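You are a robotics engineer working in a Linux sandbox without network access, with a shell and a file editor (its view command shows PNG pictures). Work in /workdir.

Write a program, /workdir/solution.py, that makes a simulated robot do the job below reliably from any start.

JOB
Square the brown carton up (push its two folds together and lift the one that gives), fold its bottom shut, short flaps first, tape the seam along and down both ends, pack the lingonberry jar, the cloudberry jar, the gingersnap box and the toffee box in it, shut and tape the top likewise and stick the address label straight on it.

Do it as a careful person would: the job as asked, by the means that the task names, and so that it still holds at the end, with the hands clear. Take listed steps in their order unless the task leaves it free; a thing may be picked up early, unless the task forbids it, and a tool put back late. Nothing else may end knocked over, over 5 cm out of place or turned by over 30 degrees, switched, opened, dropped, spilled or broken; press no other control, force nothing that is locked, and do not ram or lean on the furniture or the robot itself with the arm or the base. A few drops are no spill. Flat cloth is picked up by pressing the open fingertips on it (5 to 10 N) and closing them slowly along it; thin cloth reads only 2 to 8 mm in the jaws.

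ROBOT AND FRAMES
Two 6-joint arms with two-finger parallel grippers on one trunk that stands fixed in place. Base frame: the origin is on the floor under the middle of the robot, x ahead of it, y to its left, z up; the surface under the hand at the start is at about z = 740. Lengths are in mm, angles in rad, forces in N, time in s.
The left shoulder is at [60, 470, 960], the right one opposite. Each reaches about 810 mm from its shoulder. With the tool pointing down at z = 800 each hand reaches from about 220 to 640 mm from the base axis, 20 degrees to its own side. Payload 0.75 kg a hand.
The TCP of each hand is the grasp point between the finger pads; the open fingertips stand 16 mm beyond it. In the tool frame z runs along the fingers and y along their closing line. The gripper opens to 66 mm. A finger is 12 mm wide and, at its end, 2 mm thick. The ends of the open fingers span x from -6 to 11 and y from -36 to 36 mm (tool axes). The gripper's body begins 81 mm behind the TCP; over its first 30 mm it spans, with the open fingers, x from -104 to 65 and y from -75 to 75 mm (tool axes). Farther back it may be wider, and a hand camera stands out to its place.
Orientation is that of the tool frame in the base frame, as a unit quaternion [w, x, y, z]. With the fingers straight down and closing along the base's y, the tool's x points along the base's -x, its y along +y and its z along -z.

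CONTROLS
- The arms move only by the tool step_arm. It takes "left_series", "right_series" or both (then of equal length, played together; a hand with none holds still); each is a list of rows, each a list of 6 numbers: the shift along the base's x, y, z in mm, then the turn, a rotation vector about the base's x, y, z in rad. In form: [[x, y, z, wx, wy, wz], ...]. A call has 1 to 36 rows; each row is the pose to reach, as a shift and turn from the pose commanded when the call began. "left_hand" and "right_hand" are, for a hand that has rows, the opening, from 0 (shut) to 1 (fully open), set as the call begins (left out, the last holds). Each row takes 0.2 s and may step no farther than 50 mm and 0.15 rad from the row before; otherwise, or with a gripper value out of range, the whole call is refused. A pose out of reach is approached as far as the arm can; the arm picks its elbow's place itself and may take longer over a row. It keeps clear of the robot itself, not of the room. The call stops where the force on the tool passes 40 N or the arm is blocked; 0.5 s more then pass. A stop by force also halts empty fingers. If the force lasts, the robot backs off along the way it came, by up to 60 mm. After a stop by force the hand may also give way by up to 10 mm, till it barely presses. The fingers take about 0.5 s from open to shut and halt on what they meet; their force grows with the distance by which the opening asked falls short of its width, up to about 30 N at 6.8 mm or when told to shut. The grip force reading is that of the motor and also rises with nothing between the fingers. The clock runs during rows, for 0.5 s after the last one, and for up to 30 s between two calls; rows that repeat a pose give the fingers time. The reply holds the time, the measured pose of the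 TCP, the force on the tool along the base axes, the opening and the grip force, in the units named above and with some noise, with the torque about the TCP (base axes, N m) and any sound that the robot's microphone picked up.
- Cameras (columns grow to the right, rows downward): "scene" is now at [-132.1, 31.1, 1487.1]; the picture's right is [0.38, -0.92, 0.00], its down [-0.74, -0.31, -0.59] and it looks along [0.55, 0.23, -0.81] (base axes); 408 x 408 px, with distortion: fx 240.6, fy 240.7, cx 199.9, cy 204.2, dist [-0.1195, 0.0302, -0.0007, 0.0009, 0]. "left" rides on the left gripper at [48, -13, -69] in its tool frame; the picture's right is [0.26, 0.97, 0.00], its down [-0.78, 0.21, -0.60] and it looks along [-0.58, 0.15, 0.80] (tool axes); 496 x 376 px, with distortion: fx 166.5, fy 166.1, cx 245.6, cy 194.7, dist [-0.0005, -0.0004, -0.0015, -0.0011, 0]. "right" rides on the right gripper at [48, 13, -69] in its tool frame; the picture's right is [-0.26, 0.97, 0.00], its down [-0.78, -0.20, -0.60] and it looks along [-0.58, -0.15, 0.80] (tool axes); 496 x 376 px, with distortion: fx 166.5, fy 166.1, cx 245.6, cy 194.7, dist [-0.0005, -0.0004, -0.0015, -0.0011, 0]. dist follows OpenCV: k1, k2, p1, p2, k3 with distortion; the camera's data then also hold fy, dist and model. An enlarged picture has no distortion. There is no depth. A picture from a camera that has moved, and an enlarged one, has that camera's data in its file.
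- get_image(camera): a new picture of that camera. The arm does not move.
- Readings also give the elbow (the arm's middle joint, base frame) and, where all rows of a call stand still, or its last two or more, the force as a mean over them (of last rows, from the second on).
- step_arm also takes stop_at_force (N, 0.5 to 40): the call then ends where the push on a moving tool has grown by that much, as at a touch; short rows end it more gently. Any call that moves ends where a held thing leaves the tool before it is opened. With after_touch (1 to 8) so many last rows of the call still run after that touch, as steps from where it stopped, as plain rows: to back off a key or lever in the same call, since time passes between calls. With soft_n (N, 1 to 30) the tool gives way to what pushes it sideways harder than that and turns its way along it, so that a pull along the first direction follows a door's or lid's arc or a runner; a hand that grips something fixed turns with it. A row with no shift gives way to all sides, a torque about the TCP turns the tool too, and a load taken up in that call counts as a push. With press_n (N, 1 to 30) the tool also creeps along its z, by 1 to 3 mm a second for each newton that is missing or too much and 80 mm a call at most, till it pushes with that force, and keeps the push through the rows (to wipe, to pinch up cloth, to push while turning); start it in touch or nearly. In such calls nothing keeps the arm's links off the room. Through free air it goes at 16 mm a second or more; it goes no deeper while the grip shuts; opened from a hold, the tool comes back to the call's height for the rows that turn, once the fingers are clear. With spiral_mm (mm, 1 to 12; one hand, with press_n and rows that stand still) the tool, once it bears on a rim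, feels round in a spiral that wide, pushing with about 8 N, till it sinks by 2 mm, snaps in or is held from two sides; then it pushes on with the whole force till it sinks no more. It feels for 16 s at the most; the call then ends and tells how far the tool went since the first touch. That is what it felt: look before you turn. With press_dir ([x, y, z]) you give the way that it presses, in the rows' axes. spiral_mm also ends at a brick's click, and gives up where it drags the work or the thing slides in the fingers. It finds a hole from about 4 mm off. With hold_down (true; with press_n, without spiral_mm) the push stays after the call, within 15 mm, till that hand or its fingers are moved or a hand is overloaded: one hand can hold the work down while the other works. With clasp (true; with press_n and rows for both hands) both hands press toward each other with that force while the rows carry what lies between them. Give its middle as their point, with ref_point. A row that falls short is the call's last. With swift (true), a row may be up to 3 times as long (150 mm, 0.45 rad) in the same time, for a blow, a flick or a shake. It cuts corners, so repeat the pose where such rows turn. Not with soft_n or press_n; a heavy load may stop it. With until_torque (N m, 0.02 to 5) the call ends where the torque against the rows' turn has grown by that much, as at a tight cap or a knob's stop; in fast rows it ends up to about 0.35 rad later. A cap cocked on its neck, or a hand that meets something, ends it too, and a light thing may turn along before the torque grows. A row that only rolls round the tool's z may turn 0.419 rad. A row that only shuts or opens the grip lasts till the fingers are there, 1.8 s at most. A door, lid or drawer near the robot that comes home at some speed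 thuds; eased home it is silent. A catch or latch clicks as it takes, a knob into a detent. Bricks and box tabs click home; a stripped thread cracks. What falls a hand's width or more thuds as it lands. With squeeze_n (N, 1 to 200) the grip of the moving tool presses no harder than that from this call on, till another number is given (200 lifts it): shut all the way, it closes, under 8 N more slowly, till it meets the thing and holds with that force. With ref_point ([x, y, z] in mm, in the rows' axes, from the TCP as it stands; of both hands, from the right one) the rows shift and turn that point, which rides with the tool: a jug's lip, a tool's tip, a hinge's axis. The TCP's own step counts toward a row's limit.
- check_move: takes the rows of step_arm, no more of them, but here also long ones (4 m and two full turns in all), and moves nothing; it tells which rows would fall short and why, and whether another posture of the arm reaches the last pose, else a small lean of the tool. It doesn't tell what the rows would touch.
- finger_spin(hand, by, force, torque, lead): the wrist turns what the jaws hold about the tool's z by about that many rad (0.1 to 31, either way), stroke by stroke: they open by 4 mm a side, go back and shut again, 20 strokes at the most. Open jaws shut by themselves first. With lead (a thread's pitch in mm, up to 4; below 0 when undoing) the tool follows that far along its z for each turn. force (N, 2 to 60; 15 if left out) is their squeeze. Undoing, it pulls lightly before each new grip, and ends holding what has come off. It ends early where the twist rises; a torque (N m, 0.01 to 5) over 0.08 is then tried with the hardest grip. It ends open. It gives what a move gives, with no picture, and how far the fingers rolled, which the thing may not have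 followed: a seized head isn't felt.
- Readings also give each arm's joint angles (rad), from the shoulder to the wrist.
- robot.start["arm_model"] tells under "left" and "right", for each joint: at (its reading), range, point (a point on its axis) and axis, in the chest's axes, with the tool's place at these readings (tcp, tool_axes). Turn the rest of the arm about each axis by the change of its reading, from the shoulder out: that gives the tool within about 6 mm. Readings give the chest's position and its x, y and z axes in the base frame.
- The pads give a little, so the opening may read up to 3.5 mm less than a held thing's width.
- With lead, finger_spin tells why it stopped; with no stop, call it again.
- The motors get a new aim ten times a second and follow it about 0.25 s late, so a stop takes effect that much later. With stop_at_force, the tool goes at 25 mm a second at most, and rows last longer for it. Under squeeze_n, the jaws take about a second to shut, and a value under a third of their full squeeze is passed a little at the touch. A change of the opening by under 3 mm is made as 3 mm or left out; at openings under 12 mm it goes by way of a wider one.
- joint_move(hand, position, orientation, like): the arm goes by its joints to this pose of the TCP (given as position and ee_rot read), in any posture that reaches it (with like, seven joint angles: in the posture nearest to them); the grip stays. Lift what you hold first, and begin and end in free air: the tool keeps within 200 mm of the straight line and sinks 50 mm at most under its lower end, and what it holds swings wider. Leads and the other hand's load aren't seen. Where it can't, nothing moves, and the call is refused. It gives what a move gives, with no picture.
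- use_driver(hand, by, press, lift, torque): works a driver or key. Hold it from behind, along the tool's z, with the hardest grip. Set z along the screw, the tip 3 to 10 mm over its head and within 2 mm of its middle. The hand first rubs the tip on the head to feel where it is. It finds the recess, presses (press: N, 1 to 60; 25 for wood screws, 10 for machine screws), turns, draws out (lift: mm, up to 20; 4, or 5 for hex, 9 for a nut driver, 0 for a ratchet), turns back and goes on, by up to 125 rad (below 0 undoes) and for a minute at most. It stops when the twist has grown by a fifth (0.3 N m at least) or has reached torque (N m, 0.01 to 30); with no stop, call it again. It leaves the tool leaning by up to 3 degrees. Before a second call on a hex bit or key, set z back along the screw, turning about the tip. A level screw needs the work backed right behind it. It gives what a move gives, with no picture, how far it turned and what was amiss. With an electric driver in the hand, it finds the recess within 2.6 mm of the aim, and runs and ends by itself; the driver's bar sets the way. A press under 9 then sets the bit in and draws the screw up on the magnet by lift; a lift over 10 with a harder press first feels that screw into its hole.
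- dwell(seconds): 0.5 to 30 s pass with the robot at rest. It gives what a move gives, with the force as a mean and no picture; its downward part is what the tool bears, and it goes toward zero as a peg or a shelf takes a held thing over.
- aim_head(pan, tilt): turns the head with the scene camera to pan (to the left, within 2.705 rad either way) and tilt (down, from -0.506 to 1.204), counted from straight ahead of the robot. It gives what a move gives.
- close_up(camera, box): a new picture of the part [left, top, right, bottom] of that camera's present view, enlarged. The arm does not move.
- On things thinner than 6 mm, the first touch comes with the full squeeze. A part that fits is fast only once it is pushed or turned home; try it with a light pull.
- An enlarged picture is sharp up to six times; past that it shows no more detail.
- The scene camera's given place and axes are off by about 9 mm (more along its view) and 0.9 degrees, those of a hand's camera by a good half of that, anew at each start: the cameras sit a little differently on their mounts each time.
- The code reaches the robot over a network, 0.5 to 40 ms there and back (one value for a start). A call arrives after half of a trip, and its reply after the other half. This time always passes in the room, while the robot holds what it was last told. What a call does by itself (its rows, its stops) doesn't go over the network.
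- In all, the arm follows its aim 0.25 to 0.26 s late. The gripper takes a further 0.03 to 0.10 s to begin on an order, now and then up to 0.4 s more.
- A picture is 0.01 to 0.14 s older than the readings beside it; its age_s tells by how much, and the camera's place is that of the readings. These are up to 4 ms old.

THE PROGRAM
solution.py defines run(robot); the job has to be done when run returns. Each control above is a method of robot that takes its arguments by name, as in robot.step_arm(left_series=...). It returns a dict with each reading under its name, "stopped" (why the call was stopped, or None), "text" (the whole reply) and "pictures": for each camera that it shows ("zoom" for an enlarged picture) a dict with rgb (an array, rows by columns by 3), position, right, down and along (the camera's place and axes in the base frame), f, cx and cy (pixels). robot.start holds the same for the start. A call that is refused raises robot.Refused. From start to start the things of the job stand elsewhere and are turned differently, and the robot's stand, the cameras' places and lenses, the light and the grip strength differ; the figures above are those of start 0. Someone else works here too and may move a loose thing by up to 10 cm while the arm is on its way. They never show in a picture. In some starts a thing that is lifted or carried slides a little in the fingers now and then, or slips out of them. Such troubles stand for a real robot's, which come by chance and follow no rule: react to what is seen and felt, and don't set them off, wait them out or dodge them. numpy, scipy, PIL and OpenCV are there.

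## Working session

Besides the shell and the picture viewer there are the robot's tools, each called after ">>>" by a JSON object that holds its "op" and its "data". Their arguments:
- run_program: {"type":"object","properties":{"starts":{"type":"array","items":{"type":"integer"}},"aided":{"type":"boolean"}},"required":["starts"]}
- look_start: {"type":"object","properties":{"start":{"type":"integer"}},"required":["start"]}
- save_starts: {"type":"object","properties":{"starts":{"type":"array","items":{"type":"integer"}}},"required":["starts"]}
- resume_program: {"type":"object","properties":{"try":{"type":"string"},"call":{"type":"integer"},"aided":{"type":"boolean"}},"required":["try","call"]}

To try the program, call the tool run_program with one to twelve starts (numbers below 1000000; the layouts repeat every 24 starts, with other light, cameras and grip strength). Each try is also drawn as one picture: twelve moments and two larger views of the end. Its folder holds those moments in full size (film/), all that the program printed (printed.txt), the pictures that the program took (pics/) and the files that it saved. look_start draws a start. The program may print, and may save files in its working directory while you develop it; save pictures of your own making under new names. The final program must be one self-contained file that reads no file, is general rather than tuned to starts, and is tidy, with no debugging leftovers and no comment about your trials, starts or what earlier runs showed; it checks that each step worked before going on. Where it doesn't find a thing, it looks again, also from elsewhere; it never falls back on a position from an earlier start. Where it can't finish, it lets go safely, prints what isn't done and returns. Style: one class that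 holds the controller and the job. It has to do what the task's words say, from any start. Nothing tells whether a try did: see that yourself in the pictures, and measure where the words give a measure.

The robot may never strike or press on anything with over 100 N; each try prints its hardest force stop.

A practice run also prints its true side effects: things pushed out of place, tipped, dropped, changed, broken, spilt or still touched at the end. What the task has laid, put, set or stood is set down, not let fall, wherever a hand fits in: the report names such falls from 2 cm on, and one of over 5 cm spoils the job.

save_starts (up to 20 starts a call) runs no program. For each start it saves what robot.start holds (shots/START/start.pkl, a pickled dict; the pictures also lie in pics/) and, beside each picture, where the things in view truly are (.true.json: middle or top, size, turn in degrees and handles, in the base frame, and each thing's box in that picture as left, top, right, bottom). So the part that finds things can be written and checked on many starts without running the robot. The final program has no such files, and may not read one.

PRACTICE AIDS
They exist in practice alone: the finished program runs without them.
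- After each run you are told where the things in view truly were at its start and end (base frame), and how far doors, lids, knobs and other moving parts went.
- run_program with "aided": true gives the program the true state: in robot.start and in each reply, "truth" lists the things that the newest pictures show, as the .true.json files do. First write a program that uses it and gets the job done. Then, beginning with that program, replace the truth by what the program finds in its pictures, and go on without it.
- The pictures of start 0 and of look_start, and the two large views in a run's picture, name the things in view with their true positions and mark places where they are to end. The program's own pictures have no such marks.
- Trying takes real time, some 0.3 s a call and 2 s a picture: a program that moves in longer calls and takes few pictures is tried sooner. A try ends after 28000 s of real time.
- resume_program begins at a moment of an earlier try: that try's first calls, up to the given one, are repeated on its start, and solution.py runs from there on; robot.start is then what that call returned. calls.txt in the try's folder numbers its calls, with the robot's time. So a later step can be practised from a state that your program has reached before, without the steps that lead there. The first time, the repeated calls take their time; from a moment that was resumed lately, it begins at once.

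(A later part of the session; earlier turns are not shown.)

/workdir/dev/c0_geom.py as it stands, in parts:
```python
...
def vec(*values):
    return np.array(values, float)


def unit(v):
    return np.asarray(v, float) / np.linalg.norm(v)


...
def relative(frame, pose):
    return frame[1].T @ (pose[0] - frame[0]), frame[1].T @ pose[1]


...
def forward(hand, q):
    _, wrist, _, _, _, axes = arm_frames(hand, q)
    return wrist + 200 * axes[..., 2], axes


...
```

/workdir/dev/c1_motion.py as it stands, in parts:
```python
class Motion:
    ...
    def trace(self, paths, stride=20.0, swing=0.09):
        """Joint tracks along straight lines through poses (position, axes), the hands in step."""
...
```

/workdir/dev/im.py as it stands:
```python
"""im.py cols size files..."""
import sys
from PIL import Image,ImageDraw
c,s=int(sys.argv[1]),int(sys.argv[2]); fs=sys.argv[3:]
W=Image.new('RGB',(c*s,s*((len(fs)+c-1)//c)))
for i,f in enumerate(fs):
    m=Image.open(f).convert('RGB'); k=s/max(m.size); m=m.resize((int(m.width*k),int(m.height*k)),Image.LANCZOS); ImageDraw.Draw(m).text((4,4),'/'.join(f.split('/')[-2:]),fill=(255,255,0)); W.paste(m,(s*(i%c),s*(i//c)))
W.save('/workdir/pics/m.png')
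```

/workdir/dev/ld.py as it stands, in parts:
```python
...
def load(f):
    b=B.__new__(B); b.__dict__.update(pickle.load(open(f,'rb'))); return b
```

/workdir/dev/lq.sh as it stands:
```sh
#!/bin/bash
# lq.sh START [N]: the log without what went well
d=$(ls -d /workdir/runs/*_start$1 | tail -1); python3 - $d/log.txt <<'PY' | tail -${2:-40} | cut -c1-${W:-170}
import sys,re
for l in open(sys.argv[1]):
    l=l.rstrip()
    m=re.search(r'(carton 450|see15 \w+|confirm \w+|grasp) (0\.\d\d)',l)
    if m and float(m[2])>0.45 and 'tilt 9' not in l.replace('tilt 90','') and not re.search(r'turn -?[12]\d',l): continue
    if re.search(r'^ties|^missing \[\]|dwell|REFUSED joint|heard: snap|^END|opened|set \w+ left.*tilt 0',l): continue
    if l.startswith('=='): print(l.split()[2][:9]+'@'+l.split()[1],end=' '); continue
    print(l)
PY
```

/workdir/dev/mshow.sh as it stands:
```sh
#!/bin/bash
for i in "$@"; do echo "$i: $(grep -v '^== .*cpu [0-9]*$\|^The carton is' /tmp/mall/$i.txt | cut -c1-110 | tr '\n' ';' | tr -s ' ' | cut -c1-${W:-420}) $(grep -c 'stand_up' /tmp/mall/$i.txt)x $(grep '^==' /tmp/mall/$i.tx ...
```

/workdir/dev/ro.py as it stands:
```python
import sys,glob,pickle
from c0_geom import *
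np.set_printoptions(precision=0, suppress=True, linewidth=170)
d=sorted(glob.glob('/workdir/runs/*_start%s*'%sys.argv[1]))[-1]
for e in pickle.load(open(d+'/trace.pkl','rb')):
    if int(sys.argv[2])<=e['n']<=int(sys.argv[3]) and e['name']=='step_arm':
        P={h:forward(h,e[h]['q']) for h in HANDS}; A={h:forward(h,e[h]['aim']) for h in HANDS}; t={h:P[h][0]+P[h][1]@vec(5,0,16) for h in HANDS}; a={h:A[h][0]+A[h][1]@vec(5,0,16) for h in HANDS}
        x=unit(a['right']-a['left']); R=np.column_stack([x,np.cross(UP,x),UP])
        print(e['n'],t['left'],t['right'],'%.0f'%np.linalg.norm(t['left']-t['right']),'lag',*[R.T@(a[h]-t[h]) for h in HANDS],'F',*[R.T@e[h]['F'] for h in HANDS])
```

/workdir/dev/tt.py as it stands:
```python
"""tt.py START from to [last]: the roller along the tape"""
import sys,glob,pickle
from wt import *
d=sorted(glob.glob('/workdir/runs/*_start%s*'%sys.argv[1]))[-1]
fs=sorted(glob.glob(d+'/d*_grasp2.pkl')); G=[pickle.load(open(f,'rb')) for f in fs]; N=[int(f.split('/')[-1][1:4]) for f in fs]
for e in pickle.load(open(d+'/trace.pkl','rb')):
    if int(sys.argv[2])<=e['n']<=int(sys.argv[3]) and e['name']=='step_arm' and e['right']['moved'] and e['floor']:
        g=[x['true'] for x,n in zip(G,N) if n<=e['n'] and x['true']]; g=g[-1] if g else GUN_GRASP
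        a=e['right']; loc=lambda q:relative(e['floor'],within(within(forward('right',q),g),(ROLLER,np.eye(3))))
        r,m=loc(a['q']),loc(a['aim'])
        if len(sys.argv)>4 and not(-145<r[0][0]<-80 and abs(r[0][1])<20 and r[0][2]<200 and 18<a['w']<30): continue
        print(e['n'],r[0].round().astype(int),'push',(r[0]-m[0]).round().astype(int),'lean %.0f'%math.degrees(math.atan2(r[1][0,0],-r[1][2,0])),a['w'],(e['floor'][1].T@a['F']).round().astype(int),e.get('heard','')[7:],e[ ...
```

```bash
cd /workdir/dev; for s in 101 105 110; do echo "--- $s"; W=150 ./lq.sh $s 32; echo; done
```

```text
--- 101
drag@42 square_up@57    pick square the carton up 5 {'left': (-25, 62, 0), 'right': (-25, 55, 38)}
stand_up@97    pick clasp the carton 6 {'left': (25, 56), 'right': (0, 48)}
117 186s carton 450 0.33 [ 363. -195.] -45 lean 81 [ 6.  5. 10. -1.] | err [36.  0.] 0 tilt 0 lean 61 [0. 0. 0. 0.]
119 186s carton 800 0.60 [ 340. -170.] -45 lean 64 [ 5.  4.  1. -0.] | err [3. 1.] 0 tilt 0 lean 61 [0. 0. 0. 0.]
square_up@119    pick square the carton up -21 {'left': (25, 66, 0), 'right': (25, 55, 0)}
Mishap: there is no room to square the carton up.
square_up@134    pick square the carton up -21 {'left': (25, 66, 0), 'right': (25, 55, 0)}
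Mishap: there is no room to square the carton up.
square_up@149    pick square the carton up -21 {'left': (25, 66, 0), 'right': (25, 55, 0)}
Mishap: there is no room to square the carton up.
square_up@164    pick square the carton up -21 {'left': (25, 66, 0), 'right': (25, 55, 0)}
Mishap: there is no room to square the carton up.
EXC KeyError('mishaps') [('run', 2564), ('run', 2582), ('run', 1926), ('do_job', 1912), ('let_everything_go', 2540)]

--- 105
194      at [ 20   0 -37]  w 22.7 turn 5 [ -1. -22. 186.] tilt 0.0
196      at [ 20   0 -41]  w 22.7 turn 5 [ -0. -21. 186.] tilt 0.0
198      at [ 20   0 -45]  w 22.7 turn 5 [ -0. -19. 185.] tilt 0.0
219      at [-95  10 -93]  w 21.8 turn -37 [-96. 109. 138.] tilt 0.0
221      at [-95  10 -97]  w 21.8 turn -38 [-95. 110. 140.] tilt 0.0
223      at [ -95   10 -101]  w 21.8 turn -45 [-100.  128.  146.] tilt 0.0
225      at [ -95   10 -105]  w 21.8 turn -49 [-103.  132.  142.] tilt 0.0
231   grasp 0.32 turn -17 err [ 41.  -1. -73.] w 21.8
231   grasp 0.38 turn -49 err [-1. -1.  3.] w 21.8
235      at [-134   78   -6]  w 21.8 turn -49 [-162.  139.  173.] tilt 0
237      at [-134   78   -9]  w 21.8 turn -49 [-158.  138.  172.] tilt 0
239      at [-134   78  -12]  w 21.8 turn -48 [-154.  137.  172.] tilt 0
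241      at [-134   78  -15]  w 21.8 turn -49 [-153.  137.  172.] tilt 0
243      at [-134   78  -18]  w 21.8 turn -49 [-150.  138.  173.] tilt 0
245      at [-134   78  -21]  w 21.8 turn -48 [-145.  137.  173.] tilt 0
247      at [-134   78  -24]  w 21.8 turn -49 [-143.  137.  172.] tilt 0
249      at [-134   78  -27]  w 21.8 turn -48 [-139.  137.  172.] tilt 0
251      at [-134   78  -30]  w 21.8 turn -49 [-137.  138.  173.] tilt 0
253      at [-134   78  -33]  w 21.8 turn -49 [-135.  137.  171.] tilt 0
255      at [-134   78  -36]  w 21.8 turn -48 [-130.  136.  173.] tilt 0
257      at [-134   78  -39]  w 21.8 turn -48 [-127.  136.  172.] tilt 0
259      at [-134   78  -42]  w 21.8 turn -49 [-127.  138.  173.] tilt 0
261      at [-134   78  -45]  w 21.8 turn -49 [-122.  137.  172.] tilt 0
Mishap: the tape does not take.
269   grasp 0.29 turn 4 err [  40.   -2. -151.] w 21.8
269   grasp 0.33 turn -50 err [-4. -2.  4.] w 21.8
274   grasp 0.29 turn -19 err [ 48.  -2. -75.] w 21.8
274   grasp 0.39 turn -53 err [-1. -2.  5.] w 21.8
  >> 275 right hand out of reach, approached as far as the arm can: row 9 (row 9: the arm would meet the robot's body; short by 10.0 mm and 0.07 rad)
  >> 276 right hand out of reach, approached as far as the arm can: row 2 (row 2: the arm would meet the robot's body; short by 15.0 mm and 0.052 rad)
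Giving up: the right hand is held up.
Not done: shut and tape the bottom, pack the gingersnap box, pack the toffee box, pack the lingonberry jar, pack the cloudberry jar, shut and tape the

--- 110
drag@42 square_up@56 stand_up@96 stand_up@117 fold_shor@133 143 244s carton 450 0.45 [ 370. -130.] -47 lean 82 [-5. 95.  3. 96.] | err [-2.  9.] 4 til
fold_long@143 tape@158 162    confirm gun 0.43 [ 394. -422.] [-10.   1.   0.] 0 tilt 0
164    confirm gun 0.32 [ 394. -423.] [-9. -0.  0.] 0 tilt 0
197      at [ 20   0 -18]  w 21.9 turn 1 [ 20.  -6. 186.] tilt 0.0
199      at [ 20   0 -22]  w 21.9 turn 2 [ 19.  -7. 185.] tilt 0.0
201      at [ 20   0 -26]  w 21.9 turn 2 [ 20.  -6. 185.] tilt 0.0
203      at [ 20   0 -30]  w 21.9 turn 2 [ 20.  -6. 185.] tilt 0.0
STOP 218 stopped in row 3 (right hand): the force on the tool passed its limit at 40 N (the reading
STOP 222 stopped in row 3 (right hand): the force on the tool passed its limit at 40 N (the reading
STOP 223 stopped in row 4 (right hand): the force on the tool passed its limit at 40 N (the reading
Mishap: the right hand is held up.
231   grasp 0.70 turn 10 err [-3.  3. -1.] w 21.9
236   grasp 0.53 turn 10 err [-8. -0.  1.] w 21.9
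tape@250 254    confirm gun 0.44 [ 388. -417.] [-9.  0.  0.] 0 tilt 0
256    confirm gun 0.34 [ 388. -417.] [-9. -0.  0.] 0 tilt 0
289      at [ 20   0 -18] rip w 21.9 turn -6 [ 19.  -0. 186.] tilt 0.0
298      at [-95  10 -18] rip w 21.9 turn -4 [-91.  -8. 185.] tilt 0.0
309      at [-168.   78.   -7.] rip w 22.0 turn -2 [-118.   -8.  122.] tilt 0
311      at [-168.   78.   16.]  w 22.0 turn -2 [-131.   -9.  122.] tilt 0
   pick put the tape gun back 6 (6, 6)
roll_over@330 353 636s carton 450 0.38 [ 429. -117.] -75 lean 89 [-1. -0. -3. -9.] | err [11. 60.] -0 tilt 90 lean 88 [90. 91. 90. 93.]
stand_up@353 357   confirm 0.38  err [ 7. 59.] -1 tilt 89 lean 88 [90. 91. 90. 93.]
STOP 363 stopped in row 4 (right hand): the force on the tool passed its limit at 40 N (the reading
371 669s carton 450 0.41 [461. -84.] -76 lean 90 [-4.  7. -4. -5.] | err [ 5. 42.] -2 tilt 90 lean 88 [90. 91. 90. 93.]
stand_up@371 373   confirm 0.39  err [ 5. 42.] -2 tilt 90 lean 88 [90. 91. 90. 93.]
stand_up@384 386   confirm 0.41  err [ 1. 45.] -2 tilt 90 lean 88 [90. 91. 90. 93.]
stand_up@397 399   confirm 0.39  err [ 1. 46.] -1 tilt 90 lean 88 [90. 91. 90. 93.]
stand_up@410 Not done: pack the gingersnap box, pack the toffee box, pack the lingonberry jar, pack the cloudberry jar, shut and tape the top, stick t
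```

```bash
cd /workdir/dev; W=150 ./lq.sh 98 60; ./mshow.sh $(seq 0 23)
```

```text
drag@42 square_up@55    pick square the carton up -5 {'left': (25, 66, 38), 'right': (25, 62, 0)}
stand_up@93    pick carry the carton 5 1
stand_up@107 fold_shor@117 fold_long@127 tape@142 146    confirm gun 0.43 [ 418. -446.] [-0.  0.  0.] 1 tilt 0
148    confirm gun 0.35 [ 418. -446.] [-1. -0.  0.] 1 tilt 0
181      at [ 20   0 -18]  w 21.8 turn 0 [ 14. -11. 185.] tilt 0.0
183      at [ 20   0 -22]  w 21.8 turn 1 [ 15. -10. 185.] tilt 0.0
185      at [ 20   0 -26]  w 21.8 turn 1 [ 12. -15. 186.] tilt 0.0
187      at [ 20   0 -30]  w 21.8 turn 1 [ 10. -14. 186.] tilt 0.0
STOP 201 stopped in row 3 (right hand): the force on the tool passed its limit at 40 N (the reading
STOP 205 stopped in row 3 (right hand): the force on the tool passed its limit at 40 N (the reading
STOP 206 stopped in row 4 (right hand): the force on the tool passed its limit at 40 N (the reading
Mishap: the right hand is held up.
tape@233 237    confirm gun 0.45 [ 413. -443.] [-0.  0.  0.] 1 tilt 0
239    confirm gun 0.35 [ 414. -443.] [-0.  0.  0.] 1 tilt 0
272      at [ 20   0 -18]  w 21.8 turn 2 [ 15. -11. 186.] tilt 0.0
274      at [ 20   0 -22]  w 21.8 turn 3 [ 13. -12. 185.] tilt 0.0
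276      at [ 20   0 -26]  w 21.8 turn 4 [ 11. -13. 186.] tilt 0.0
278      at [ 20   0 -30]  w 22.0 turn 4 [  7. -16. 185.] tilt 0.0
STOP 292 stopped in row 2 (right hand): the force on the tool passed its limit at 40 N (the reading
STOP 294 stopped in row 3 (right hand): the force on the tool passed its limit at 40 N (the reading
STOP 297 stopped in row 3 (right hand): the force on the tool passed its limit at 40 N (the reading
STOP 299 stopped in row 2 (right hand): the force on the tool passed its limit at 40 N (the reading
STOP 300 stopped in row 4 (right hand): the force on the tool passed its limit at 40 N (the reading
Mishap: the right hand is held up.
tape@327 331    confirm gun 0.43 [ 413. -443.] [-0. -1.  0.] 0 tilt 0
333    confirm gun 0.34 [ 414. -443.] [-0. -1.  0.] 0 tilt 0
348   grasp 0.45 turn 4 err [-5.  0. -0.] w 21.8
367      at [ 20   0 -18]  w 21.8 turn 8 [ 15. -14. 185.] tilt 0.0
369      at [ 20   0 -22]  w 21.8 turn 9 [ 11. -13. 186.] tilt 0.0
371      at [ 20   0 -26]  w 21.8 turn 9 [ 13. -13. 185.] tilt 0.0
373      at [ 20   0 -30]  w 21.8 turn 9 [  9. -14. 185.] tilt 0.0
STOP 387 stopped in row 2 (right hand): the force on the tool passed its limit at 40 N (the reading
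STOP 389 stopped in row 3 (right hand): the force on the tool passed its limit at 40 N (the reading
STOP 392 stopped in row 3 (right hand): the force on the tool passed its limit at 40 N (the reading
STOP 393 stopped in row 4 (right hand): the force on the tool passed its limit at 41 N (the reading
Mishap: the right hand is held up.
401   grasp 0.68 turn 13 err [-3. -6.  3.] w 21.8
406   grasp 0.63 turn 12 err [ 1. -2.  3.] w 21.8
tape@420 424    confirm gun 0.45 [ 416. -444.] [0. 0. 0.] 0 tilt 0
426    confirm gun 0.36 [ 416. -444.] [1. 0. 0.] 1 tilt 0
456      at [ 20   0 -12] rip w 21.7 turn -2 [ 18.   3. 187.] tilt 0.0
465      at [-95  10 -12] rip w 21.7 turn 0 [-92.  -3. 185.] tilt 0.0
475      at [-134   78   -6]  w 21.7 turn 0 [-113.   -6.  153.] tilt 0
477      at [-134   78   -9]  w 21.7 turn 0 [-113.   -5.  153.] tilt 0
479      at [-134   78  -12] rip w 21.7 turn -0 [-113.   -4.  152.] tilt 0
483      at [-168.   78.  -20.]  w 22.2 turn 1 [-112.   -8.  112.] tilt 0
485      at [-168.   78.  -24.]  w 22.6 turn 2 [-112.  -10.  106.] tilt 0
487      at [-168.   78.  -28.]  w 23.5 turn 2 [-112.   -8.   97.] tilt 0
489      at [-168.   78.  -32.]  w 23.9 turn 2 [-112.  -11.   91.] tilt 0
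491      at [-168.   78.   16.]  w 24.1 turn 2 [-144.  -10.   90.] tilt 0
496   grasp 0.31 turn -21 err [ 12. -40.  77.] w 24.1
496   grasp 0.31 turn -21 err [ 12. -40.  77.] w 24.1
501   grasp 0.47 turn -19 err [ 4. -3. -4.] w 21.7
roll_over@510 stand_up@537    pick carry the carton 7 1
splay@551 pack@559 pack@577 591    set ginger right [57. -8. 28.] 91 tilt 0
pack@594 599    confirm toffee 0.37 [280. 191.] [-39.   9.   0.] 0 tilt 0
600    confirm toffee 0.36 [284. 180.] [-35.  -3.   0.] 0 tilt 0
Mishap: the toffee box has been moved.
EXC KeyError('mishaps') [('run', 2564), ('run', 2582), ('run', 1926), ('do_job', 1912), ('let_everything_go', 2540)]
0: Traceback (most recent call last):; File "/tmp/snap.py", line 1908, in do_job; step(); ~~~~^^; File "/tmp/snap.py", line 1795, in pack; self.take_item('left', name, [dip]); ~~~~~~~~~~~~~~^^^^^^^^^^^^^^^^^^^^^; File "/tmp/snap.py", line 1755, in take_item; raise Failed(f'there is no room to take the {name}');<run_path>.Failed: there is no room to take the gingersnap box;;During handling of the above exception, another 1x cpu 33
1: == 1 drag 0s cpu 6 plan 5; pick carry the carton 6 4; mock ok, 930 s; 3x cpu 29
2: == 1 drag 0s cpu 30 plan 29; way right 3.2s [-12 -21 106 0 96 -12] [-15 -41 125 -3 40 -31] [ 22 15 158 -33 -85 -86] [ 22 32 155 -; mock ok, 929 s; 3x cpu 48
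3: == 1 drag 0s cpu 17 plan 17; pick carry the carton 8 1;Not done: pack the gingersnap box, pack the toffee box, pack the lingonberry jar, pack the cloudberry jar, shu; mock ok, 562 s; 3x cpu 34
4: == 1 drag 0s cpu 15 plan 14; pick carry the carton 6 4; mock ok, 918 s; 3x cpu 35
5:  mock ok, 927 s; 3x cpu 19
6: == 1 drag 0s cpu 6 plan 5; pick square the carton up 9 {'left': (0, 66, 20), 'right': (0, 62, 38)};Not done: pack the gingersnap box, pack the toffee box, pack the lingonberry jar, pack the cloudberry jar, shu; mock ok, 558 s; 3x cpu 21
7: == 1 drag 0s cpu 18 plan 18; pick drag the carton 8 {'left': (-40, 45, 25), 'right': (160, 70, 0)}; pick square the carton up 8 {'left': (0, 66, 38), 'right': (0, 62, 38)}; pick clasp the carton 6 {'left': (-25, 40), 'right': (0, 48)};Not done: pack the gingersnap box, pack the toffee box, pack the lingonberry jar, pack the cloudberry jar, shu; mock ok, 591 s; 4x cpu 44
8:  pick take the tape gun 7 (6, 0); pick put the tape gun back 7 (6, 0); pick take the tape gun 7 (6, 0); pick put the tape gun back 7 (6, 0); mock ok, 944 s; 3x cpu 20
9:  pick square the carton up 8 {'left': (25, 66, 38), 'right': (25, 62, 0)}; pick carry the carton 7 2;Not done: pack the gingersnap box, pack the toffee box, pack the lingonberry jar, pack the cloudberry jar, shu; mock ok, 526 s; 2x cpu 19
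10: == 1 drag 0s cpu 9 plan 9; pick square the carton up 8 {'left': (0, 62, 20), 'right': (0, 62, 0)}; pick carry the carton 7 1; pick fold a long flap 6 ('left', 1, 0, 40);Not done: pack the gingersnap box, pack the toffee box, pack the lingonberry jar, pack the cloudberry jar, shu; mock ok, 556 s; 2x cpu 29
11: Traceback (most recent call last):; File "/tmp/snap.py", line 1908, in do_job; step(); ~~~~^^; File "/tmp/snap.py", line 1795, in pack; self.take_item('left', name, [dip]); ~~~~~~~~~~~~~~^^^^^^^^^^^^^^^^^^^^^; File "/tmp/snap.py", line 1755, in take_item; raise Failed(f'there is no room to take the {name}');<run_path>.Failed: there is no room to take the gingersnap box;;During handling of the above exception, another 2x cpu 141
12: == 1 drag 0s cpu 16 plan 15; pick carry the carton 6 4; pick fold the short flaps 7 {'left': (0,), 'right': (-22,)}; mock ok, 956 s; 3x cpu 39
13: == 1 drag 0s cpu 19 plan 18; pick square the carton up 4 {'left': (-25, 62, 20), 'right': (-25, 62, 38)}; pick carry the carton 8 1; pick fold a long flap 7 ('left', 1, 0, 50); pick bend the long flaps out 3 {'left': (1, 12, 50), 'right': (-1, 25, 50)};Not done: pack the gingersnap box, pack the toffee box, pack the lingonberry jar, pack the cloudberry jar, shu; mock ok, 581 s; 5x cpu 52
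14:  pick square the carton up 8 {'left': (25, 66, 38), 'right': (25, 62, 0)}; pick carry the carton 6 4; mock ok, 924 s; 3x cpu 25
15: == 1 drag 0s cpu 20 plan 20; pick carry the carton 8 1; mock ok, 930 s; 3x cpu 37
16: == 1 drag 0s cpu 90 plan 90; pick drag the carton -6 {'left': (-40, 45, 50), 'right': (160, 70, 50)}; pick square the carton up -3 {'left': (-25, 66, 0), 'right': (-25, 55, 0)}; pick clasp the carton 5 {'left': (0, 48), 'right': (25, 48)}; pick fold a long flap 7 ('left', 1, 0, 50); pick take the tape gun 6 (0, 0); pick put the tape gun back 6 (0, 0); pick bend the long flaps out 3 {'left': (1, 12, 50), 'right': (-1, 4x cpu 122
17: Traceback (most recent call last):; File "/tmp/snap.py", line 1908, in do_job; step(); ~~~~^^; File "/tmp/snap.py", line 1793, in pack; raise Failed(f'there is no room to pass the {name} on');<run_path>.Failed: there is no room to pass the gingersnap box on;;During handling of the above exception, another exception occurred:;;Traceback (most recent call last):; File "/tmp/snap.py", line 2561, in run; if type(robot)._ 2x cpu 30
18:  mock ok, 927 s; 3x cpu 19
19: Traceback (most recent call last):; File "/tmp/snap.py", line 1908, in do_job; step(); ~~~~^^; File "/tmp/snap.py", line 1795, in pack; self.take_item('left', name, [dip]); ~~~~~~~~~~~~~~^^^^^^^^^^^^^^^^^^^^^; File "/tmp/snap.py", line 1755, in take_item; raise Failed(f'there is no room to take the {name}');<run_path>.Failed: there is no room to take the gingersnap box;;During handling of the above exception, another 3x cpu 17
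20: == 1 drag 0s cpu 14 plan 13; pick square the carton up 7 {'left': (-25, 62, 20), 'right': (-25, 62, 20)}; mock ok, 925 s; 3x cpu 29
21: == 1 drag 0s cpu 7 plan 7; mock ok, 937 s; 3x cpu 23
22:  0x 
23:  x grep: /tmp/mall/23.txt: No such file or directory
grep: /tmp/mall/23.txt: No such file or directory
grep: /tmp/mall/23.txt: No such file or directory
```

```bash
cd /workdir/dev; python3 tt.py 98 160 181; echo; python3 tt.py 98 438 456; echo; python3 tt.py 110 176 197; grep -h "snap\|grasp\|carton 450" ../runs/090_start98/log.txt | sed -n 4,12p | cut -c1-150
```

```text
164 [121  -1 135] push [2 0 1] lean -65 21.8 [  9   7 -14]  
165 [112   1 136] push [4 2 1] lean -64 21.8 [ 10   8 -13]  
166 [112   1 136] push [7 3 1] lean -64 21.8 [ 12   8 -13]  
167 [112   1 136] push [10  5  2] lean -64 21.8 [ 12   9 -13] rip 
168 [117  -6 189] push [ 0 -1  0] lean -65 21.8 [  3   2 -13]  
169 [120   1 165] push [0 1 2] lean -65 21.8 [-7 -8  1]  
170 [111   1 164] push [3 2 1] lean -65 21.8 [ 10   8 -13]  
171 [111   0 164] push [6 3 1] lean -64 21.8 [ 12   8 -12]  
172 [110   0 164] push [8 3 1] lean -64 21.8 [ 13   7 -12] rip 
173 [ 91  -2 199] push [-1  2 -1] lean -10 21.8 [  4   1 -12]  
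174 [ 89  -1 194] push [-2  2  3] lean -10 21.8 [3 0 0]  
175 [ 90   1 185] push [-2  4  5] lean -11 21.8 [-1  1  4]  
176 [ 88   1 185] push [-3  5  7] lean -11 21.8 [0 2 5]  
177 [ 88   1 185] push [-4  6 10] lean -11 21.8 [0 2 7] rip 
178 [ 65   4 184] push [-3 11 18] lean -7 21.8 [5 9 2] rip 
179 [ 43   0 184] push [-1 11 19] lean -1 21.8 [3 9 2] rip 
180 [ 20   0 184] push [ 0 11 19] lean -1 21.8 [ 3 -9  5]  

442 [119   1 138] push [1 1 3] lean -65 21.8 [  9   7 -14]  
443 [112   0 137] push [4 2 1] lean -65 21.8 [ 11   8 -13]  
444 [112   1 137] push [7 3 1] lean -65 21.8 [ 11   8 -13]  
445 [111   1 138] push [10  4  2] lean -65 21.8 [ 11   7 -14] rip 
446 [117  -3 190] push [0 0 0] lean -65 21.8 [  8   6 -12]  
447 [119   0 165] push [1 1 1] lean -65 21.8 [-6 -8  2]  
448 [115   1 165] push [8 3 1] lean -65 21.7 [ 14   6 -13]  
449 [116   1 166] push [11  4  2] lean -65 21.7 [ 14   7 -12] rip 
450 [ 89  -2 198] push [-1  2 -1] lean -11 21.7 [  4   2 -12]  
451 [ 89  -1 194] push [-1  2  3] lean -11 21.7 [1 1 3]  
452 [ 87   5 192] push [-3  7 11] lean -12 21.7 [1 1 7] rip 
453 [ 65   4 192] push [-1 10 21] lean -7 21.7 [4 9 4] rip 
454 [ 43   1 192] push [ 1 11 20] lean -1 21.7 [ 2 10  7] rip, rip 
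455 [ 21  -1 192] push [ 3 10 21] lean -1 21.7 [3 4 4] rip 

180 [122   1 135] push [0 0 0] lean -65 21.9 [  8   7 -13]  
181 [114   0 135] push [ 3 -1  1] lean -65 21.9 [ 10   7 -14]  
182 [114   2 136] push [7 1 1] lean -64 21.9 [ 10   6 -15]  
183 [113   3 136] push [9 2 1] lean -64 21.9 [ 12   5 -13] rip 
184 [120   1 188] push [ 0  1 -1] lean -65 21.9 [  6   6 -13]  
185 [123   0 165] push [1 0 3] lean -65 21.9 [-7 -7  1]  
186 [113   1 163] push [3 0 0] lean -65 21.9 [ 10   7 -13]  
187 [113   2 163] push [5 1 0] lean -65 21.9 [ 12   7 -13]  
188 [113   2 162] push [ 8  2 -1] lean -64 21.9 [ 13   7 -13] rip 
189 [ 91   2 202] push [-2  3  0] lean -11 21.9 [ 7 11 -7]  
190 [ 90   2 196] push [-3  4  3] lean -10 21.9 [0 1 2]  
191 [ 90   1 188] push [-2  3  5] lean -10 21.9 [-1  1  3]  
192 [ 89   2 187] push [-4  4  7] lean -11 21.9 [0 1 6]  
193 [ 90   2 187] push [-3  5 10] lean -11 21.9 [-1  1  6] rip 
194 [ 65   6 186] push [-3 10 18] lean -6 21.9 [5 9 2] rip 
195 [ 44   2 186] push [-1 10 18] lean -1 21.9 [ 3 10  4] rip, rip 
196 [ 22   1 186] push [ 1 10 19] lean -1 21.9 [ 3 10  2]  
117 218s carton 450 0.62 [ 360. -137.] -51 lean 87 [-1.  2.  1.  1.] | err [2. 1.] -0 tilt 90 lean 86 [0. 0. 1. 1.]
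127 244s carton 450 0.66 [ 357. -134.] -50 lean 88 [-2. 96.  0. 86.] | err [1. 1.] -0 tilt 90 lean 88 [-1. 96. -1. 86.]
142 280s carton 450 0.54 [ 353. -131.] -51 lean 90 [49. 96. 54. 88.] | err [1. 1.] -0 tilt 90 lean 90 [50. 96. 53. 87.]
154   grasp 0.47 turn -4 err [ 1. -4. 11.] w 22.4
163   grasp 0.46 turn -3 err [-3.  0.  0.] w 21.8
  >> 211 heard: snap
214   grasp 0.61 turn 4 err [-2. -6. -2.] w 21.8
219   grasp 0.63 turn 1 err [ 2. -2. -1.] w 21.8
227 429s carton 450 0.56 [ 351. -127.] -50 lean 89 [90. 90. 90. 90.] | err [2. 1.] -1 tilt 90 lean 90 [91. 97. 90. 97.]
```

```bash
cd /workdir/dev; python3 tt.py 98 181 208; echo; python3 tt.py 110 197 224;  python3 tt.py 105 186 206
```

```text
182 [ 20   4 184] push [ 0 15 22] lean -1 21.8 [ 3  3 15]  
184 [ 17   0 184] push [-3 15 26] lean -2 21.8 [ 2 11 11]  
186 [ 16   1 185] push [-4 16 31] lean -2 21.8 [-1  3 20]  
191 [  0   0 183] push [ 3 17 30] lean 5 21.8 [ 7 -8 12]  
192 [ -3   2 184] push [-1 19 35] lean 4 21.8 [ 2  1 22]  
193 [ -4   4 184] push [-1 20 39] lean 4 21.8 [ 2  1 24]  
194 [ -4   5 184] push [-2 22 42] lean 4 21.8 [ 3  0 27]  
195 [-17   6 185] push [ 8 22 43] lean 11 21.8 [ 9 -8 20]  
196 [-18   7 185] push [ 7 24 47] lean 11 21.8 [ 3  2 29]  
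197 [-19   9 185] push [ 7 25 51] lean 11 21.8 [ 3  0 32]  
198 [-20  10 184] push [ 6 27 55] lean 11 21.8 [ 4  0 34]  
199 [-37  10 184] push [11 27 54] lean 12 22.4 [ 12 -10  27]  
200 [-39  11 184] push [10 28 58] lean 13 22.4 [ 6 -1 36]  
201 [-39  12 185] push [10 29 63] lean 13 22.2 [-1  0  0]  STOP
202 [-39  11 184] push [10 28 62] lean 13 22.2 [ 3  5 34]  
203 [-39  13 185] push [10 29 67] lean 12 22.2 [ 5 -1 39]  
204 [-62  13 184] push [ 9 29 66] lean 11 22.2 [ 15 -11  32]  
205 [-62  14 185] push [ 9 31 72] lean 12 22.1 [ 1  0 -1]  STOP
206 [-62  14 185] push [10 31 71] lean 12 22.0 [0 0 1]  STOP

198 [ 21   2 185] push [ 0 10 22] lean -1 21.9 [ 0 -2 11]  
200 [ 20   4 185] push [-1 13 25] lean -1 21.9 [ 3  1 15]  
202 [ 20   5 186] push [-1 17 30] lean -1 21.9 [ 2  3 18]  
207 [ -1  -2 185] push [ 1 13 30] lean 4 21.9 [ 1 -2  3]  
208 [ -2   4 185] push [ 0 17 33] lean 5 21.9 [  2 -10  14]  
209 [ -3   5 185] push [-1 20 38] lean 4 21.9 [ 0  5 21]  
210 [ -2   6 185] push [ 0 21 41] lean 4 21.9 [ 1 -1 26]  
211 [-20   7 185] push [ 5 22 41] lean 11 21.9 [ 7 -9 19]  
212 [-21   7 185] push [ 4 22 45] lean 11 21.9 [ 3  3 27]  
213 [-21   8 185] push [ 4 23 49] lean 11 21.9 [ 3 -1 30]  
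214 [-21   9 185] push [ 4 24 53] lean 11 21.9 [ 3 -2 31]  
215 [-42  10 185] push [ 6 25 53] lean 11 21.9 [ 10 -12  27]  
216 [-43  12 185] push [ 5 27 57] lean 11 21.9 [ 2  1 35]  
217 [-43  14 185] push [ 5 29 61] lean 11 21.9 [ 4 -2 36]  
218 [-44  15 186] push [ 4 30 66] lean 11 21.9 [1 1 0]  STOP
219 [-43  15 186] push [ 5 30 66] lean 11 21.9 [ 2  3 33]  
220 [-66  14 185] push [ 5 29 65] lean 10 21.9 [11 -9 28] snap 
221 [-66  15 185] push [ 5 31 69] lean 10 21.9 [ 5 -2 40]  
222 [-66  17 186] push [ 5 32 74] lean 10 21.9 [ 0 -1  1]  STOP
223 [-66  17 186] push [ 5 32 74] lean 10 21.9 [-1 -1  1]  STOP
186 [ 63   1 184] push [-4 10 18] lean -7 21.8 [ 5 10  4] rip 
187 [ 43  -2 184] push [-1 10 18] lean -1 21.8 [ 2 10  4]  
188 [ 41   1 184] push [-2 14 22] lean -1 21.8 [ 3  3 14]  
189 [ 40   1 183] push [-3 16 25] lean -2 21.8 [ 0  6 17]  
190 [ 40  -2 179] push [-3 16 25] lean -2 22.4 [ 1  9 16]  
191 [ 16  -3 179] push [-4 16 25] lean -2 22.7 [ 4 -4 14]  
193 [ 15  -2 179] push [-4 17 29] lean -2 22.7 [ 2  3 18]  
195 [ 15  -2 179] push [-4 17 33] lean -2 22.7 [ 5  1 21]  
197 [ 16  -1 178] push [-4 18 36] lean -2 22.7 [ 1  0 23]  
202 [ -8  -6 161] push [-4 13 19] lean 2 25.8 [ 5 -8  5]  
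203 [-10  -2 161] push [-6 15 23] lean 2 25.8 [ 1 -9  9]  
204 [-10  -2 159] push [-6 15 26] lean 2 26.0 [ 0  2 16]  
205 [ -5 -12 134] push [-1  6  4] lean 4 21.8 [0 1 1] snap 
206 [-27  -9 132] push [-1  1  3] lean 9 21.8 [  6 -10  -2]  
```

```bash
cd /workdir/dev; cat > q8.py <<'EOF'
from wt import *
for s in sys.argv[1:]:
  d=sorted(glob.glob('/workdir/runs/*_start%s'%s))[-1]; T={e['n']:e for e in pickle.load(open(d+'/trace.pkl','rb'))}
  last=0
  for f in sorted(glob.glob(d+'/d*_rc.pkl')+glob.glob(d+'/d*_grasp2.pkl')):
    r=pickle.load(open(f,'rb')); n=int(f.split('/')[-1][1:4]); g=r['truth'].get('blue tape gun')
    if not g or not g.get('handles') or 'blue tape gun' not in r['fresh']: continue
    fl=r['prior']['floor']; v=fl[1].T@unit(vec(*g['centre'])-g['handles'][0]); c=relative(fl,(vec(*g['centre']),np.eye(3)))[0]
    if abs(c[1])>80 or (n-last<3 and r['tag']=='rc'): last=n; continue
    last=n; R=fl[1].T@forward('right',r['q']['right'])[1]; G=R@r['grasp'][1]
    print(s,n,r['tag'],'gun',c.round(),'true roll %.1f'%math.degrees(math.asin(v[1])),'believed %.1f'%math.degrees(math.asin((G@unit(vec(94,18,0)))[1])),'hand %.1f'%math.degrees(math.asin(R[2,2])),T.get(n-1,{}).get('heard',''))
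EOF
python3 q8.py 98 110 105 | cut -c1-120 | head -40
```

```text
98 163 grasp2 gun [284.  -2. 149.] true roll 0.2 believed 0.3 hand -0.8 
98 181 rc gun [ 68. -11. 325.] true roll -0.3 believed 3.2 hand 0.0 
98 214 grasp2 gun [-49. -16. 417.] true roll 3.2 believed 10.4 hand 8.3 
98 254 grasp2 gun [282.  -2. 150.] true roll 1.8 believed 0.4 hand 0.4 
98 272 rc gun [ 68. -12. 326.] true roll 0.1 believed 3.0 hand 1.8 
98 308 grasp2 gun [-51. -18. 422.] true roll 2.3 believed 11.2 hand 10.7 
98 348 grasp2 gun [280.  -8. 148.] true roll -2.4 believed 0.4 hand 0.8 
98 367 rc gun [ 69. -13. 325.] true roll -0.9 believed 3.1 hand 7.1 
98 401 grasp2 gun [-50. -21. 422.] true roll 1.6 believed 10.7 hand 15.7 
98 441 grasp2 gun [283.  -4. 150.] true roll 0.8 believed -0.0 hand 0.4 
98 456 rc gun [ 70.  -8. 327.] true roll 4.1 believed 3.1 hand 2.7 heard: rip
98 465 rc gun [-70.  -9. 334.] true roll 1.8 believed 2.7 hand 2.5 heard: rip
98 471 grasp2 gun [-251.   -0.  234.] true roll -0.5 believed 0.1 hand 0.9 
98 475 rc gun [-240.   -5.  233.] true roll -0.6 believed 0.4 hand 0.6 
98 483 rc gun [-234.   -9.  200.] true roll -0.2 believed 1.7 hand 0.9 
98 496 grasp2 gun [-249.   -3.  364.] true roll -2.6 believed -0.0 hand 0.4 heard: snap
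110 179 grasp2 gun [287.   4. 151.] true roll 0.5 believed 0.4 hand 0.6 
110 197 rc gun [ 74.  -9. 326.] true roll 1.2 believed 3.0 hand 1.8 
110 231 grasp2 gun [-40. -17. 422.] true roll 0.3 believed 10.8 hand 10.7 
110 272 grasp2 gun [285.   6. 150.] true roll 5.1 believed 0.0 hand 0.1 
110 289 rc gun [ 73.  -5. 326.] true roll 1.9 believed 2.4 hand -3.8 heard: rip
110 298 rc gun [-65.  -9. 333.] true roll -0.0 believed 2.3 hand -3.4 heard: rip
110 304 grasp2 gun [-253.   -3.  241.] true roll -2.3 believed -0.3 hand -0.5 
110 309 rc gun [-241.   -8.  209.] true roll -0.6 believed 1.2 hand 0.5 heard: rip
110 316 grasp2 gun [-241.   -1.  379.] true roll -1.9 believed -0.0 hand -1.0 heard: snap
105 169 grasp2 gun [286.  -4. 151.] true roll 0.2 believed 0.1 hand 0.2 
105 192 rc gun [ 67. -18. 320.] true roll -1.4 believed 4.2 hand 3.3 
105 219 rc gun [-69.  21. 257.] true roll 37.1 believed 1.8 hand 1.0 
105 231 grasp2 gun [-263.   32.  243.] true roll 46.4 believed -0.0 hand 0.3 
105 235 rc gun [-246.   34.  240.] true roll 46.3 believed -0.3 hand 0.3 
105 269 grasp2 gun [-206.   33.  321.] true roll 45.8 believed -0.3 hand 0.2 
```

```bash
cd /workdir/dev; ls ../runs/090_start98/*_mishap.png ../runs/090_start98/*_carton.png | tr '\n' ' ' | sed 's#../runs/090_start98/##g'; python3 im.py 3 500 ../runs/090_start98/s{181_rc,207_mishap,227_carton}.png ../runs/090_start110/s{197_rc,224_mishap,24?_carton}.png
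```

```text
s055_carton.png s093_carton.png s107_carton.png s117_carton.png s127_carton.png s142_carton.png s207_mishap.png s227_carton.png s301_mishap.png s321_carton.png s394_mishap.png s414_carton.png s509_carton.png s537_carton.png s551_carton.png s559_carton.png s577_carton.png s594_carton.png s601_mishap.png 
```

View /workdir/pics/m.png

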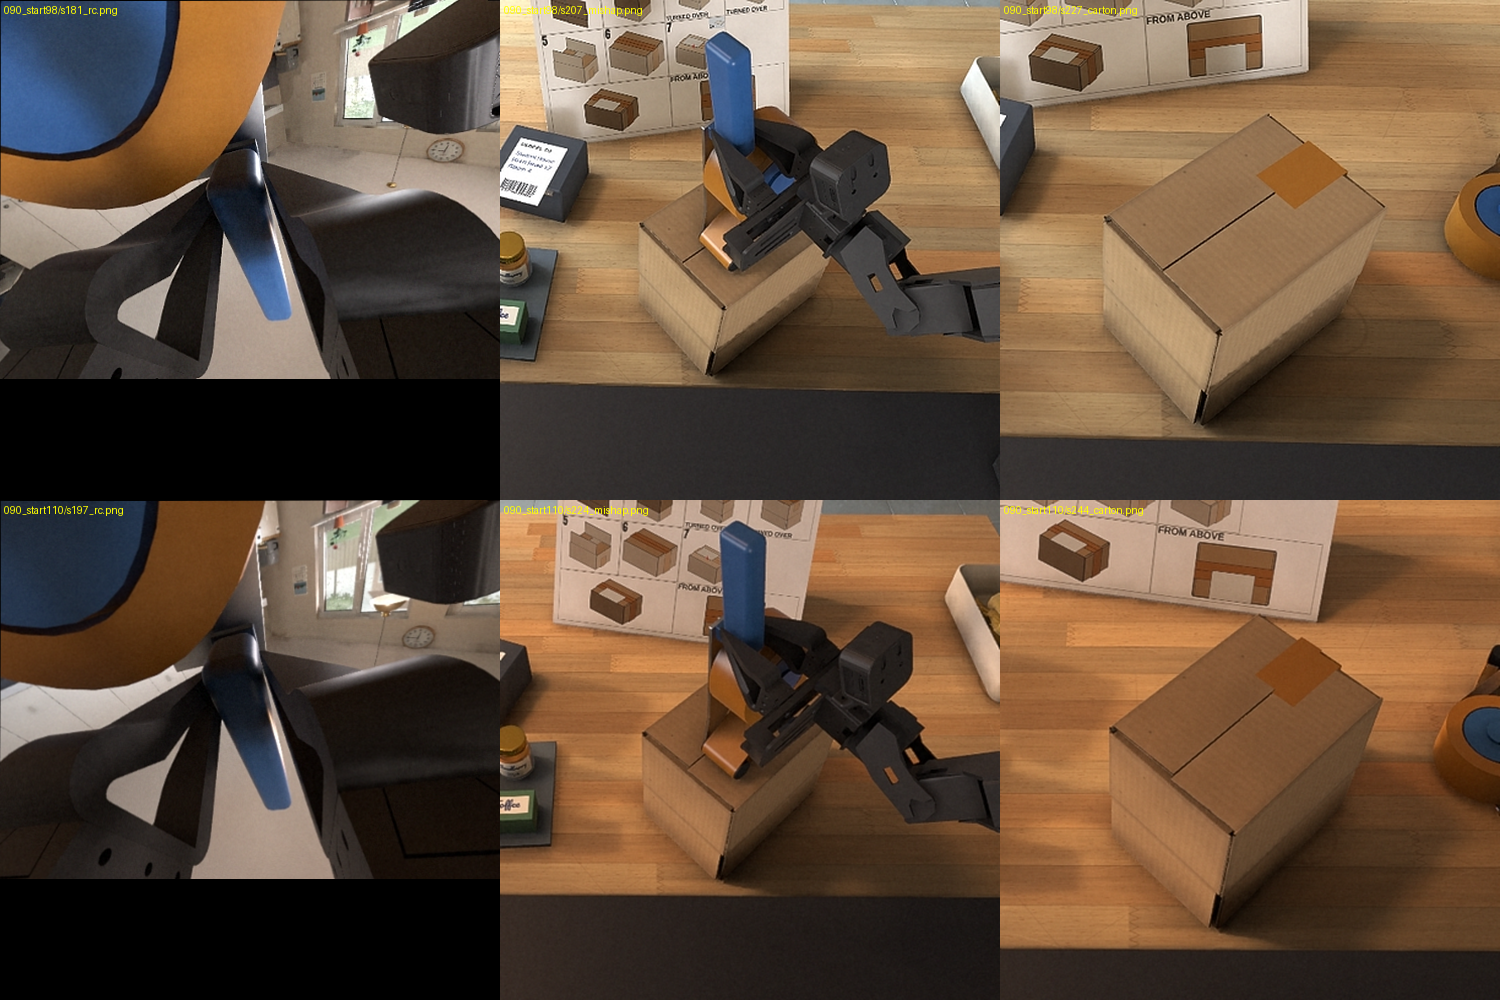

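```bash
cd /workdir/dev; python3 ro.py 110 334 348 | cut -c1-120; echo; python3 ro.py 98 516 531 | cut -c1-120; echo;  python3 ro.py 101 100 114| cut -c1-120; grep -A2 "== 330\|== 510" ../runs/090_start{110,98}/log.txt -h | cut -c1-150; grep -h "carton 450" ../runs/090_start101/log.txt | head -3 | cut -c1-150
```

```text
334 [250. -41. 914.] [ 432. -220.  917.] 255 lag [-2.  2. -1.] [ 2.  1. -0.] F [ 0. -1.  5.] [-1. -1.  3.]
336 [249. -40. 875.] [ 437. -220.  878.] 260 lag [ 0.  2. -1.] [-1. -3. -1.] F [ 0. -1.  4.] [-6. -6.  6.]
337 [250. -40. 874.] [ 434. -222.  875.] 259 lag [-0.  2. -0.] [-0.  1.  2.] F [12. -7. -3.] [2. 2. 3.]
338 [250. -37. 874.] [ 435. -222.  878.] 262 lag [ 2. -1.  0.] [-1.  0. -1.] F [11. -8. -2.] [-1. -1. -8.]
339 [266. -56. 876.] [ 420. -207.  877.] 216 lag [-1.  1. -2.] [-2.  0. -0.] F [-12.   7.   1.] [  7.   6. -10.]
340 [263. -66. 881.] [ 420. -214.  879.] 215 lag [-6. 10. -7.] [-6.  5. -2.] F [-18.  -1.   3.] [17.  5. -7.]
341 [262. -66. 898.] [ 418. -214.  892.] 215 lag [-5. 11. -8.] [-5.  7.  0.] F [-15.  -1.  -7.] [ 23.   9. -11.]
342 [280. -67. 924.] [ 431. -219.  910.] 215 lag [ -6.  15. -11.] [-6.  6. -2.] F [-17.  -0.  -6.] [ 15.   0. -10.]
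343 [302. -65. 943.] [ 444. -224.  918.] 215 lag [ -7.  14. -14.] [-7.  7. -1.] F [-18.  -2.  -4.] [18.  2. -9.]
344 [329. -60. 948.] [ 458. -231.  922.] 215 lag [ -9.   9. -11.] [-9.  6. -1.] F [-32.   3.   1.] [ 19.   1. -11.]
345 [363. -57. 954.] [ 455. -213.  922.] 184 lag [-15.  -1. -18.] [17.  7. -5.] F [-14.   1.   0.] [-4. -7. -1.]
346 [358. -46. 942.] [ 470. -222.  918.] 210 lag [-3. -3. -6.] [ 2. -1. -0.] F [ 1. -0.  2.] [-4. -7.  0.]
347 [346. -23. 938.] [ 480. -242.  915.] 258 lag [ 0. -3.  0.] [ 1.  0. -0.] F [16. -0. -0.] [-7. -9.  3.]
348 [345. -23. 989.] [ 483. -243.  965.] 260 lag [ 0. -3. -1.] [-1. -2. -1.] F [ 2. -0. -7.] [ 0.  1. -8.]

516 [249. -35. 875.] [ 426. -226.  878.] 260 lag [ 0. -0. -1.] [-1. -1. -1.] F [ 3. -1.  5.] [-4. -7.  5.]
517 [249. -35. 874.] [ 424. -226.  877.] 259 lag [-0. -0.  0.] [-0. -0.  0.] F [ 3. -1.  5.] [3. 4. 2.]
518 [262. -51. 873.] [ 412. -212.  878.] 220 lag [2. 1. 1.] [-3. -0. -1.] F [-15.   6.   0.] [  8.   7. -11.]
519 [258. -60. 876.] [ 412. -217.  879.] 220 lag [-3. 10. -2.] [-7.  3. -2.] F [-29.   6.   2.] [ 22.   8. -10.]
520 [258. -61. 891.] [ 412. -217.  895.] 219 lag [-3. 11. -2.] [-7.  3. -2.] F [-22.   3.  -8.] [24.  9. -9.]
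521 [275. -62. 920.] [ 426. -222.  912.] 220 lag [-3. 14. -8.] [-8.  4. -4.] F [-22.   2.  -6.] [17. -1. -8.]
522 [301. -60. 939.] [ 440. -228.  920.] 219 lag [ -6.  11. -11.] [-9.  4. -3.] F [-24.   1.  -6.] [ 19.  -1. -10.]
523 [329. -55. 944.] [ 453. -234.  923.] 218 lag [-7.  5. -9.] [-10.   5.  -3.] F [-37.   3.  -1.] [ 21.  -2. -10.]
524 [362. -51. 948.] [ 464. -238.  920.] 215 lag [-10.  -5. -14.] [-9.  7. -3.] F [-32.   3.   2.] [ 15. -11.   1.]
525 [390. -47. 940.] [ 477. -241.  912.] 215 lag [-10.  -9. -16.] [-8.  7. -3.] F [-34.   0.   0.] [ 13. -16.  -1.]
526 [418. -42. 924.] [ 497. -244.  905.] 217 lag [ -8. -14. -18.] [-10.   1. -11.] F [-32.  -2.   3.] [ 14. -14.   5.]
527 [443. -40. 892.] [ 507. -245.  881.] 215 lag [ -7. -16. -11.] [-6.  3. -8.] F [-31.  -4.   1.] [ 10. -17.   2.]
528 [466. -40. 860.] [ 523. -247.  855.] 215 lag [ -7. -17.  -9.] [-6.  0. -5.] F [-30.  -6.   1.] [ 10. -19.   2.]
529 [466. -40. 845.] [ 523. -248.  839.] 215 lag [ -7. -17. -10.] [-6.  1. -6.] F [-7.  5.  5.] [17.  2.  5.]
530 [453. -37. 834.] [ 522. -244.  830.] 218 lag [ 1. -6.  0.] [-2. -0.  3.] F [2. 2. 3.] [4. 7. 1.]
531 [441. -19. 836.] [ 529. -261.  834.] 258 lag [-0.  0. -1.] [ 1. -1. -1.] F [17.  8. -4.] [ -6. -17.   3.]

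100 [ 416. -124.  821.] [ 414. -382.  819.] 259 lag [-0. -1. -0.] [1. 0. 0.] F [5. 4. 4.] [1. 3. 4.]
101 [ 416. -145.  819.] [ 415. -364.  820.] 219 lag [ 0. -1.  1.] [-3. -1.  0.] F [-10.  -5.   4.] [ 5. 11. -6.]
102 [ 410. -164.  834.] [ 412. -349.  826.] 186 lag [-18.   4. -13.] [12.  3. -6.] F [-5. -2.  2.] [ 4. 10. -6.]
103 [ 411. -165.  853.] [ 409. -347.  836.] 183 lag [-20.   3. -23.] [14.  5. -7.] F [ 9.  6. -6.] [ 2. -2. -8.]
104 [ 397. -159.  852.] [ 415. -341.  835.] 183 lag [-19.   3. -22.] [13.  4. -6.] F [23.  9. -3.] [  1. -11.   2.]
105 [ 384. -155.  852.] [ 419. -333.  836.] 183 lag [-20.   4. -22.] [14.  3. -8.] F [20.  5. -4.] [ -1. -10.   2.]
106 [ 369. -150.  851.] [ 423. -324.  836.] 183 lag [-19.   4. -22.] [14.  3. -7.] F [19.  3. -4.] [ -1. -10.   2.]
107 [ 353. -147.  851.] [ 427. -313.  836.] 183 lag [-18.   7. -21.] [16.  2. -7.] F [ 2.  1. -3.] [ -2. -10.   2.]
108 [ 344. -145.  849.] [ 430. -303.  836.] 181 lag [-20.   3. -20.] [16.  2. -7.] F [-19.   6.   4.] [ -2. -10.   2.]
109 [ 332. -142.  848.] [ 433. -292.  836.] 182 lag [-18.   3. -19.] [16.  1. -7.] F [-20.   9.   4.] [ -4. -11.   1.]
110 [ 318. -141.  848.] [ 435. -280.  836.] 182 lag [-18.   4. -18.] [16.  1. -7.] F [-20.  10.   4.] [ -4. -12.   1.]
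111 [ 308. -140.  848.] [ 437. -268.  836.] 181 lag [-19.   2. -18.] [16.  0. -7.] F [-22.  14.   4.] [ -4. -11.   2.]
112 [ 307. -141.  839.] [ 437. -268.  826.] 182 lag [-18.   4. -18.] [16.  0. -6.] F [-8.  6.  6.] [4. 2. 3.]
113 [ 297. -129.  822.] [ 446. -278.  816.] 212 lag [-3.  3. -1.] [1. 1. 3.] F [ 6. -4.  5.] [-2. -4.  0.]
114 [ 279. -112.  821.] [ 465. -293.  820.] 259 lag [0. 2. 0.] [ 0. -1. -0.] F [ 18. -14.  -4.] [ -9. -11.   2.]
== 330 roll_over 593s cpu 46
353 636s carton 450 0.38 [ 429. -117.] -75 lean 89 [-1. -0. -3. -9.] | err [11. 60.] -0 tilt 90 lean 88 [90. 91. 90. 93.]
== 353 stand_up 636s cpu 48
--
== 510 roll_over 897s cpu 66
537 945s carton 450 0.70 [ 467. -145.] -79 lean 90 [ 2. -1.  1. -1.] | err [1. 0.] 1 tilt 180 lean 90 [1. 1. 0. 0.]
== 537 stand_up 945s cpu 68
57 93s carton 450 0.61 [ 436. -160.] -90 lean 1 [-8. -3.  3.  2.] | err [0. 4.] 1 tilt 0 lean 2 [0. 0. 0. 0.]
97 153s carton 450 0.70 [ 414. -250.] -90 lean 87 [ 0.  1.  2. -0.] | err [-0.  2.] 1 tilt 0 lean 87 [0. 0. 0. 0.]
117 186s carton 450 0.33 [ 363. -195.] -45 lean 81 [ 6.  5. 10. -1.] | err [36.  0.] 0 tilt 0 lean 61 [0. 0. 0. 0.]
```

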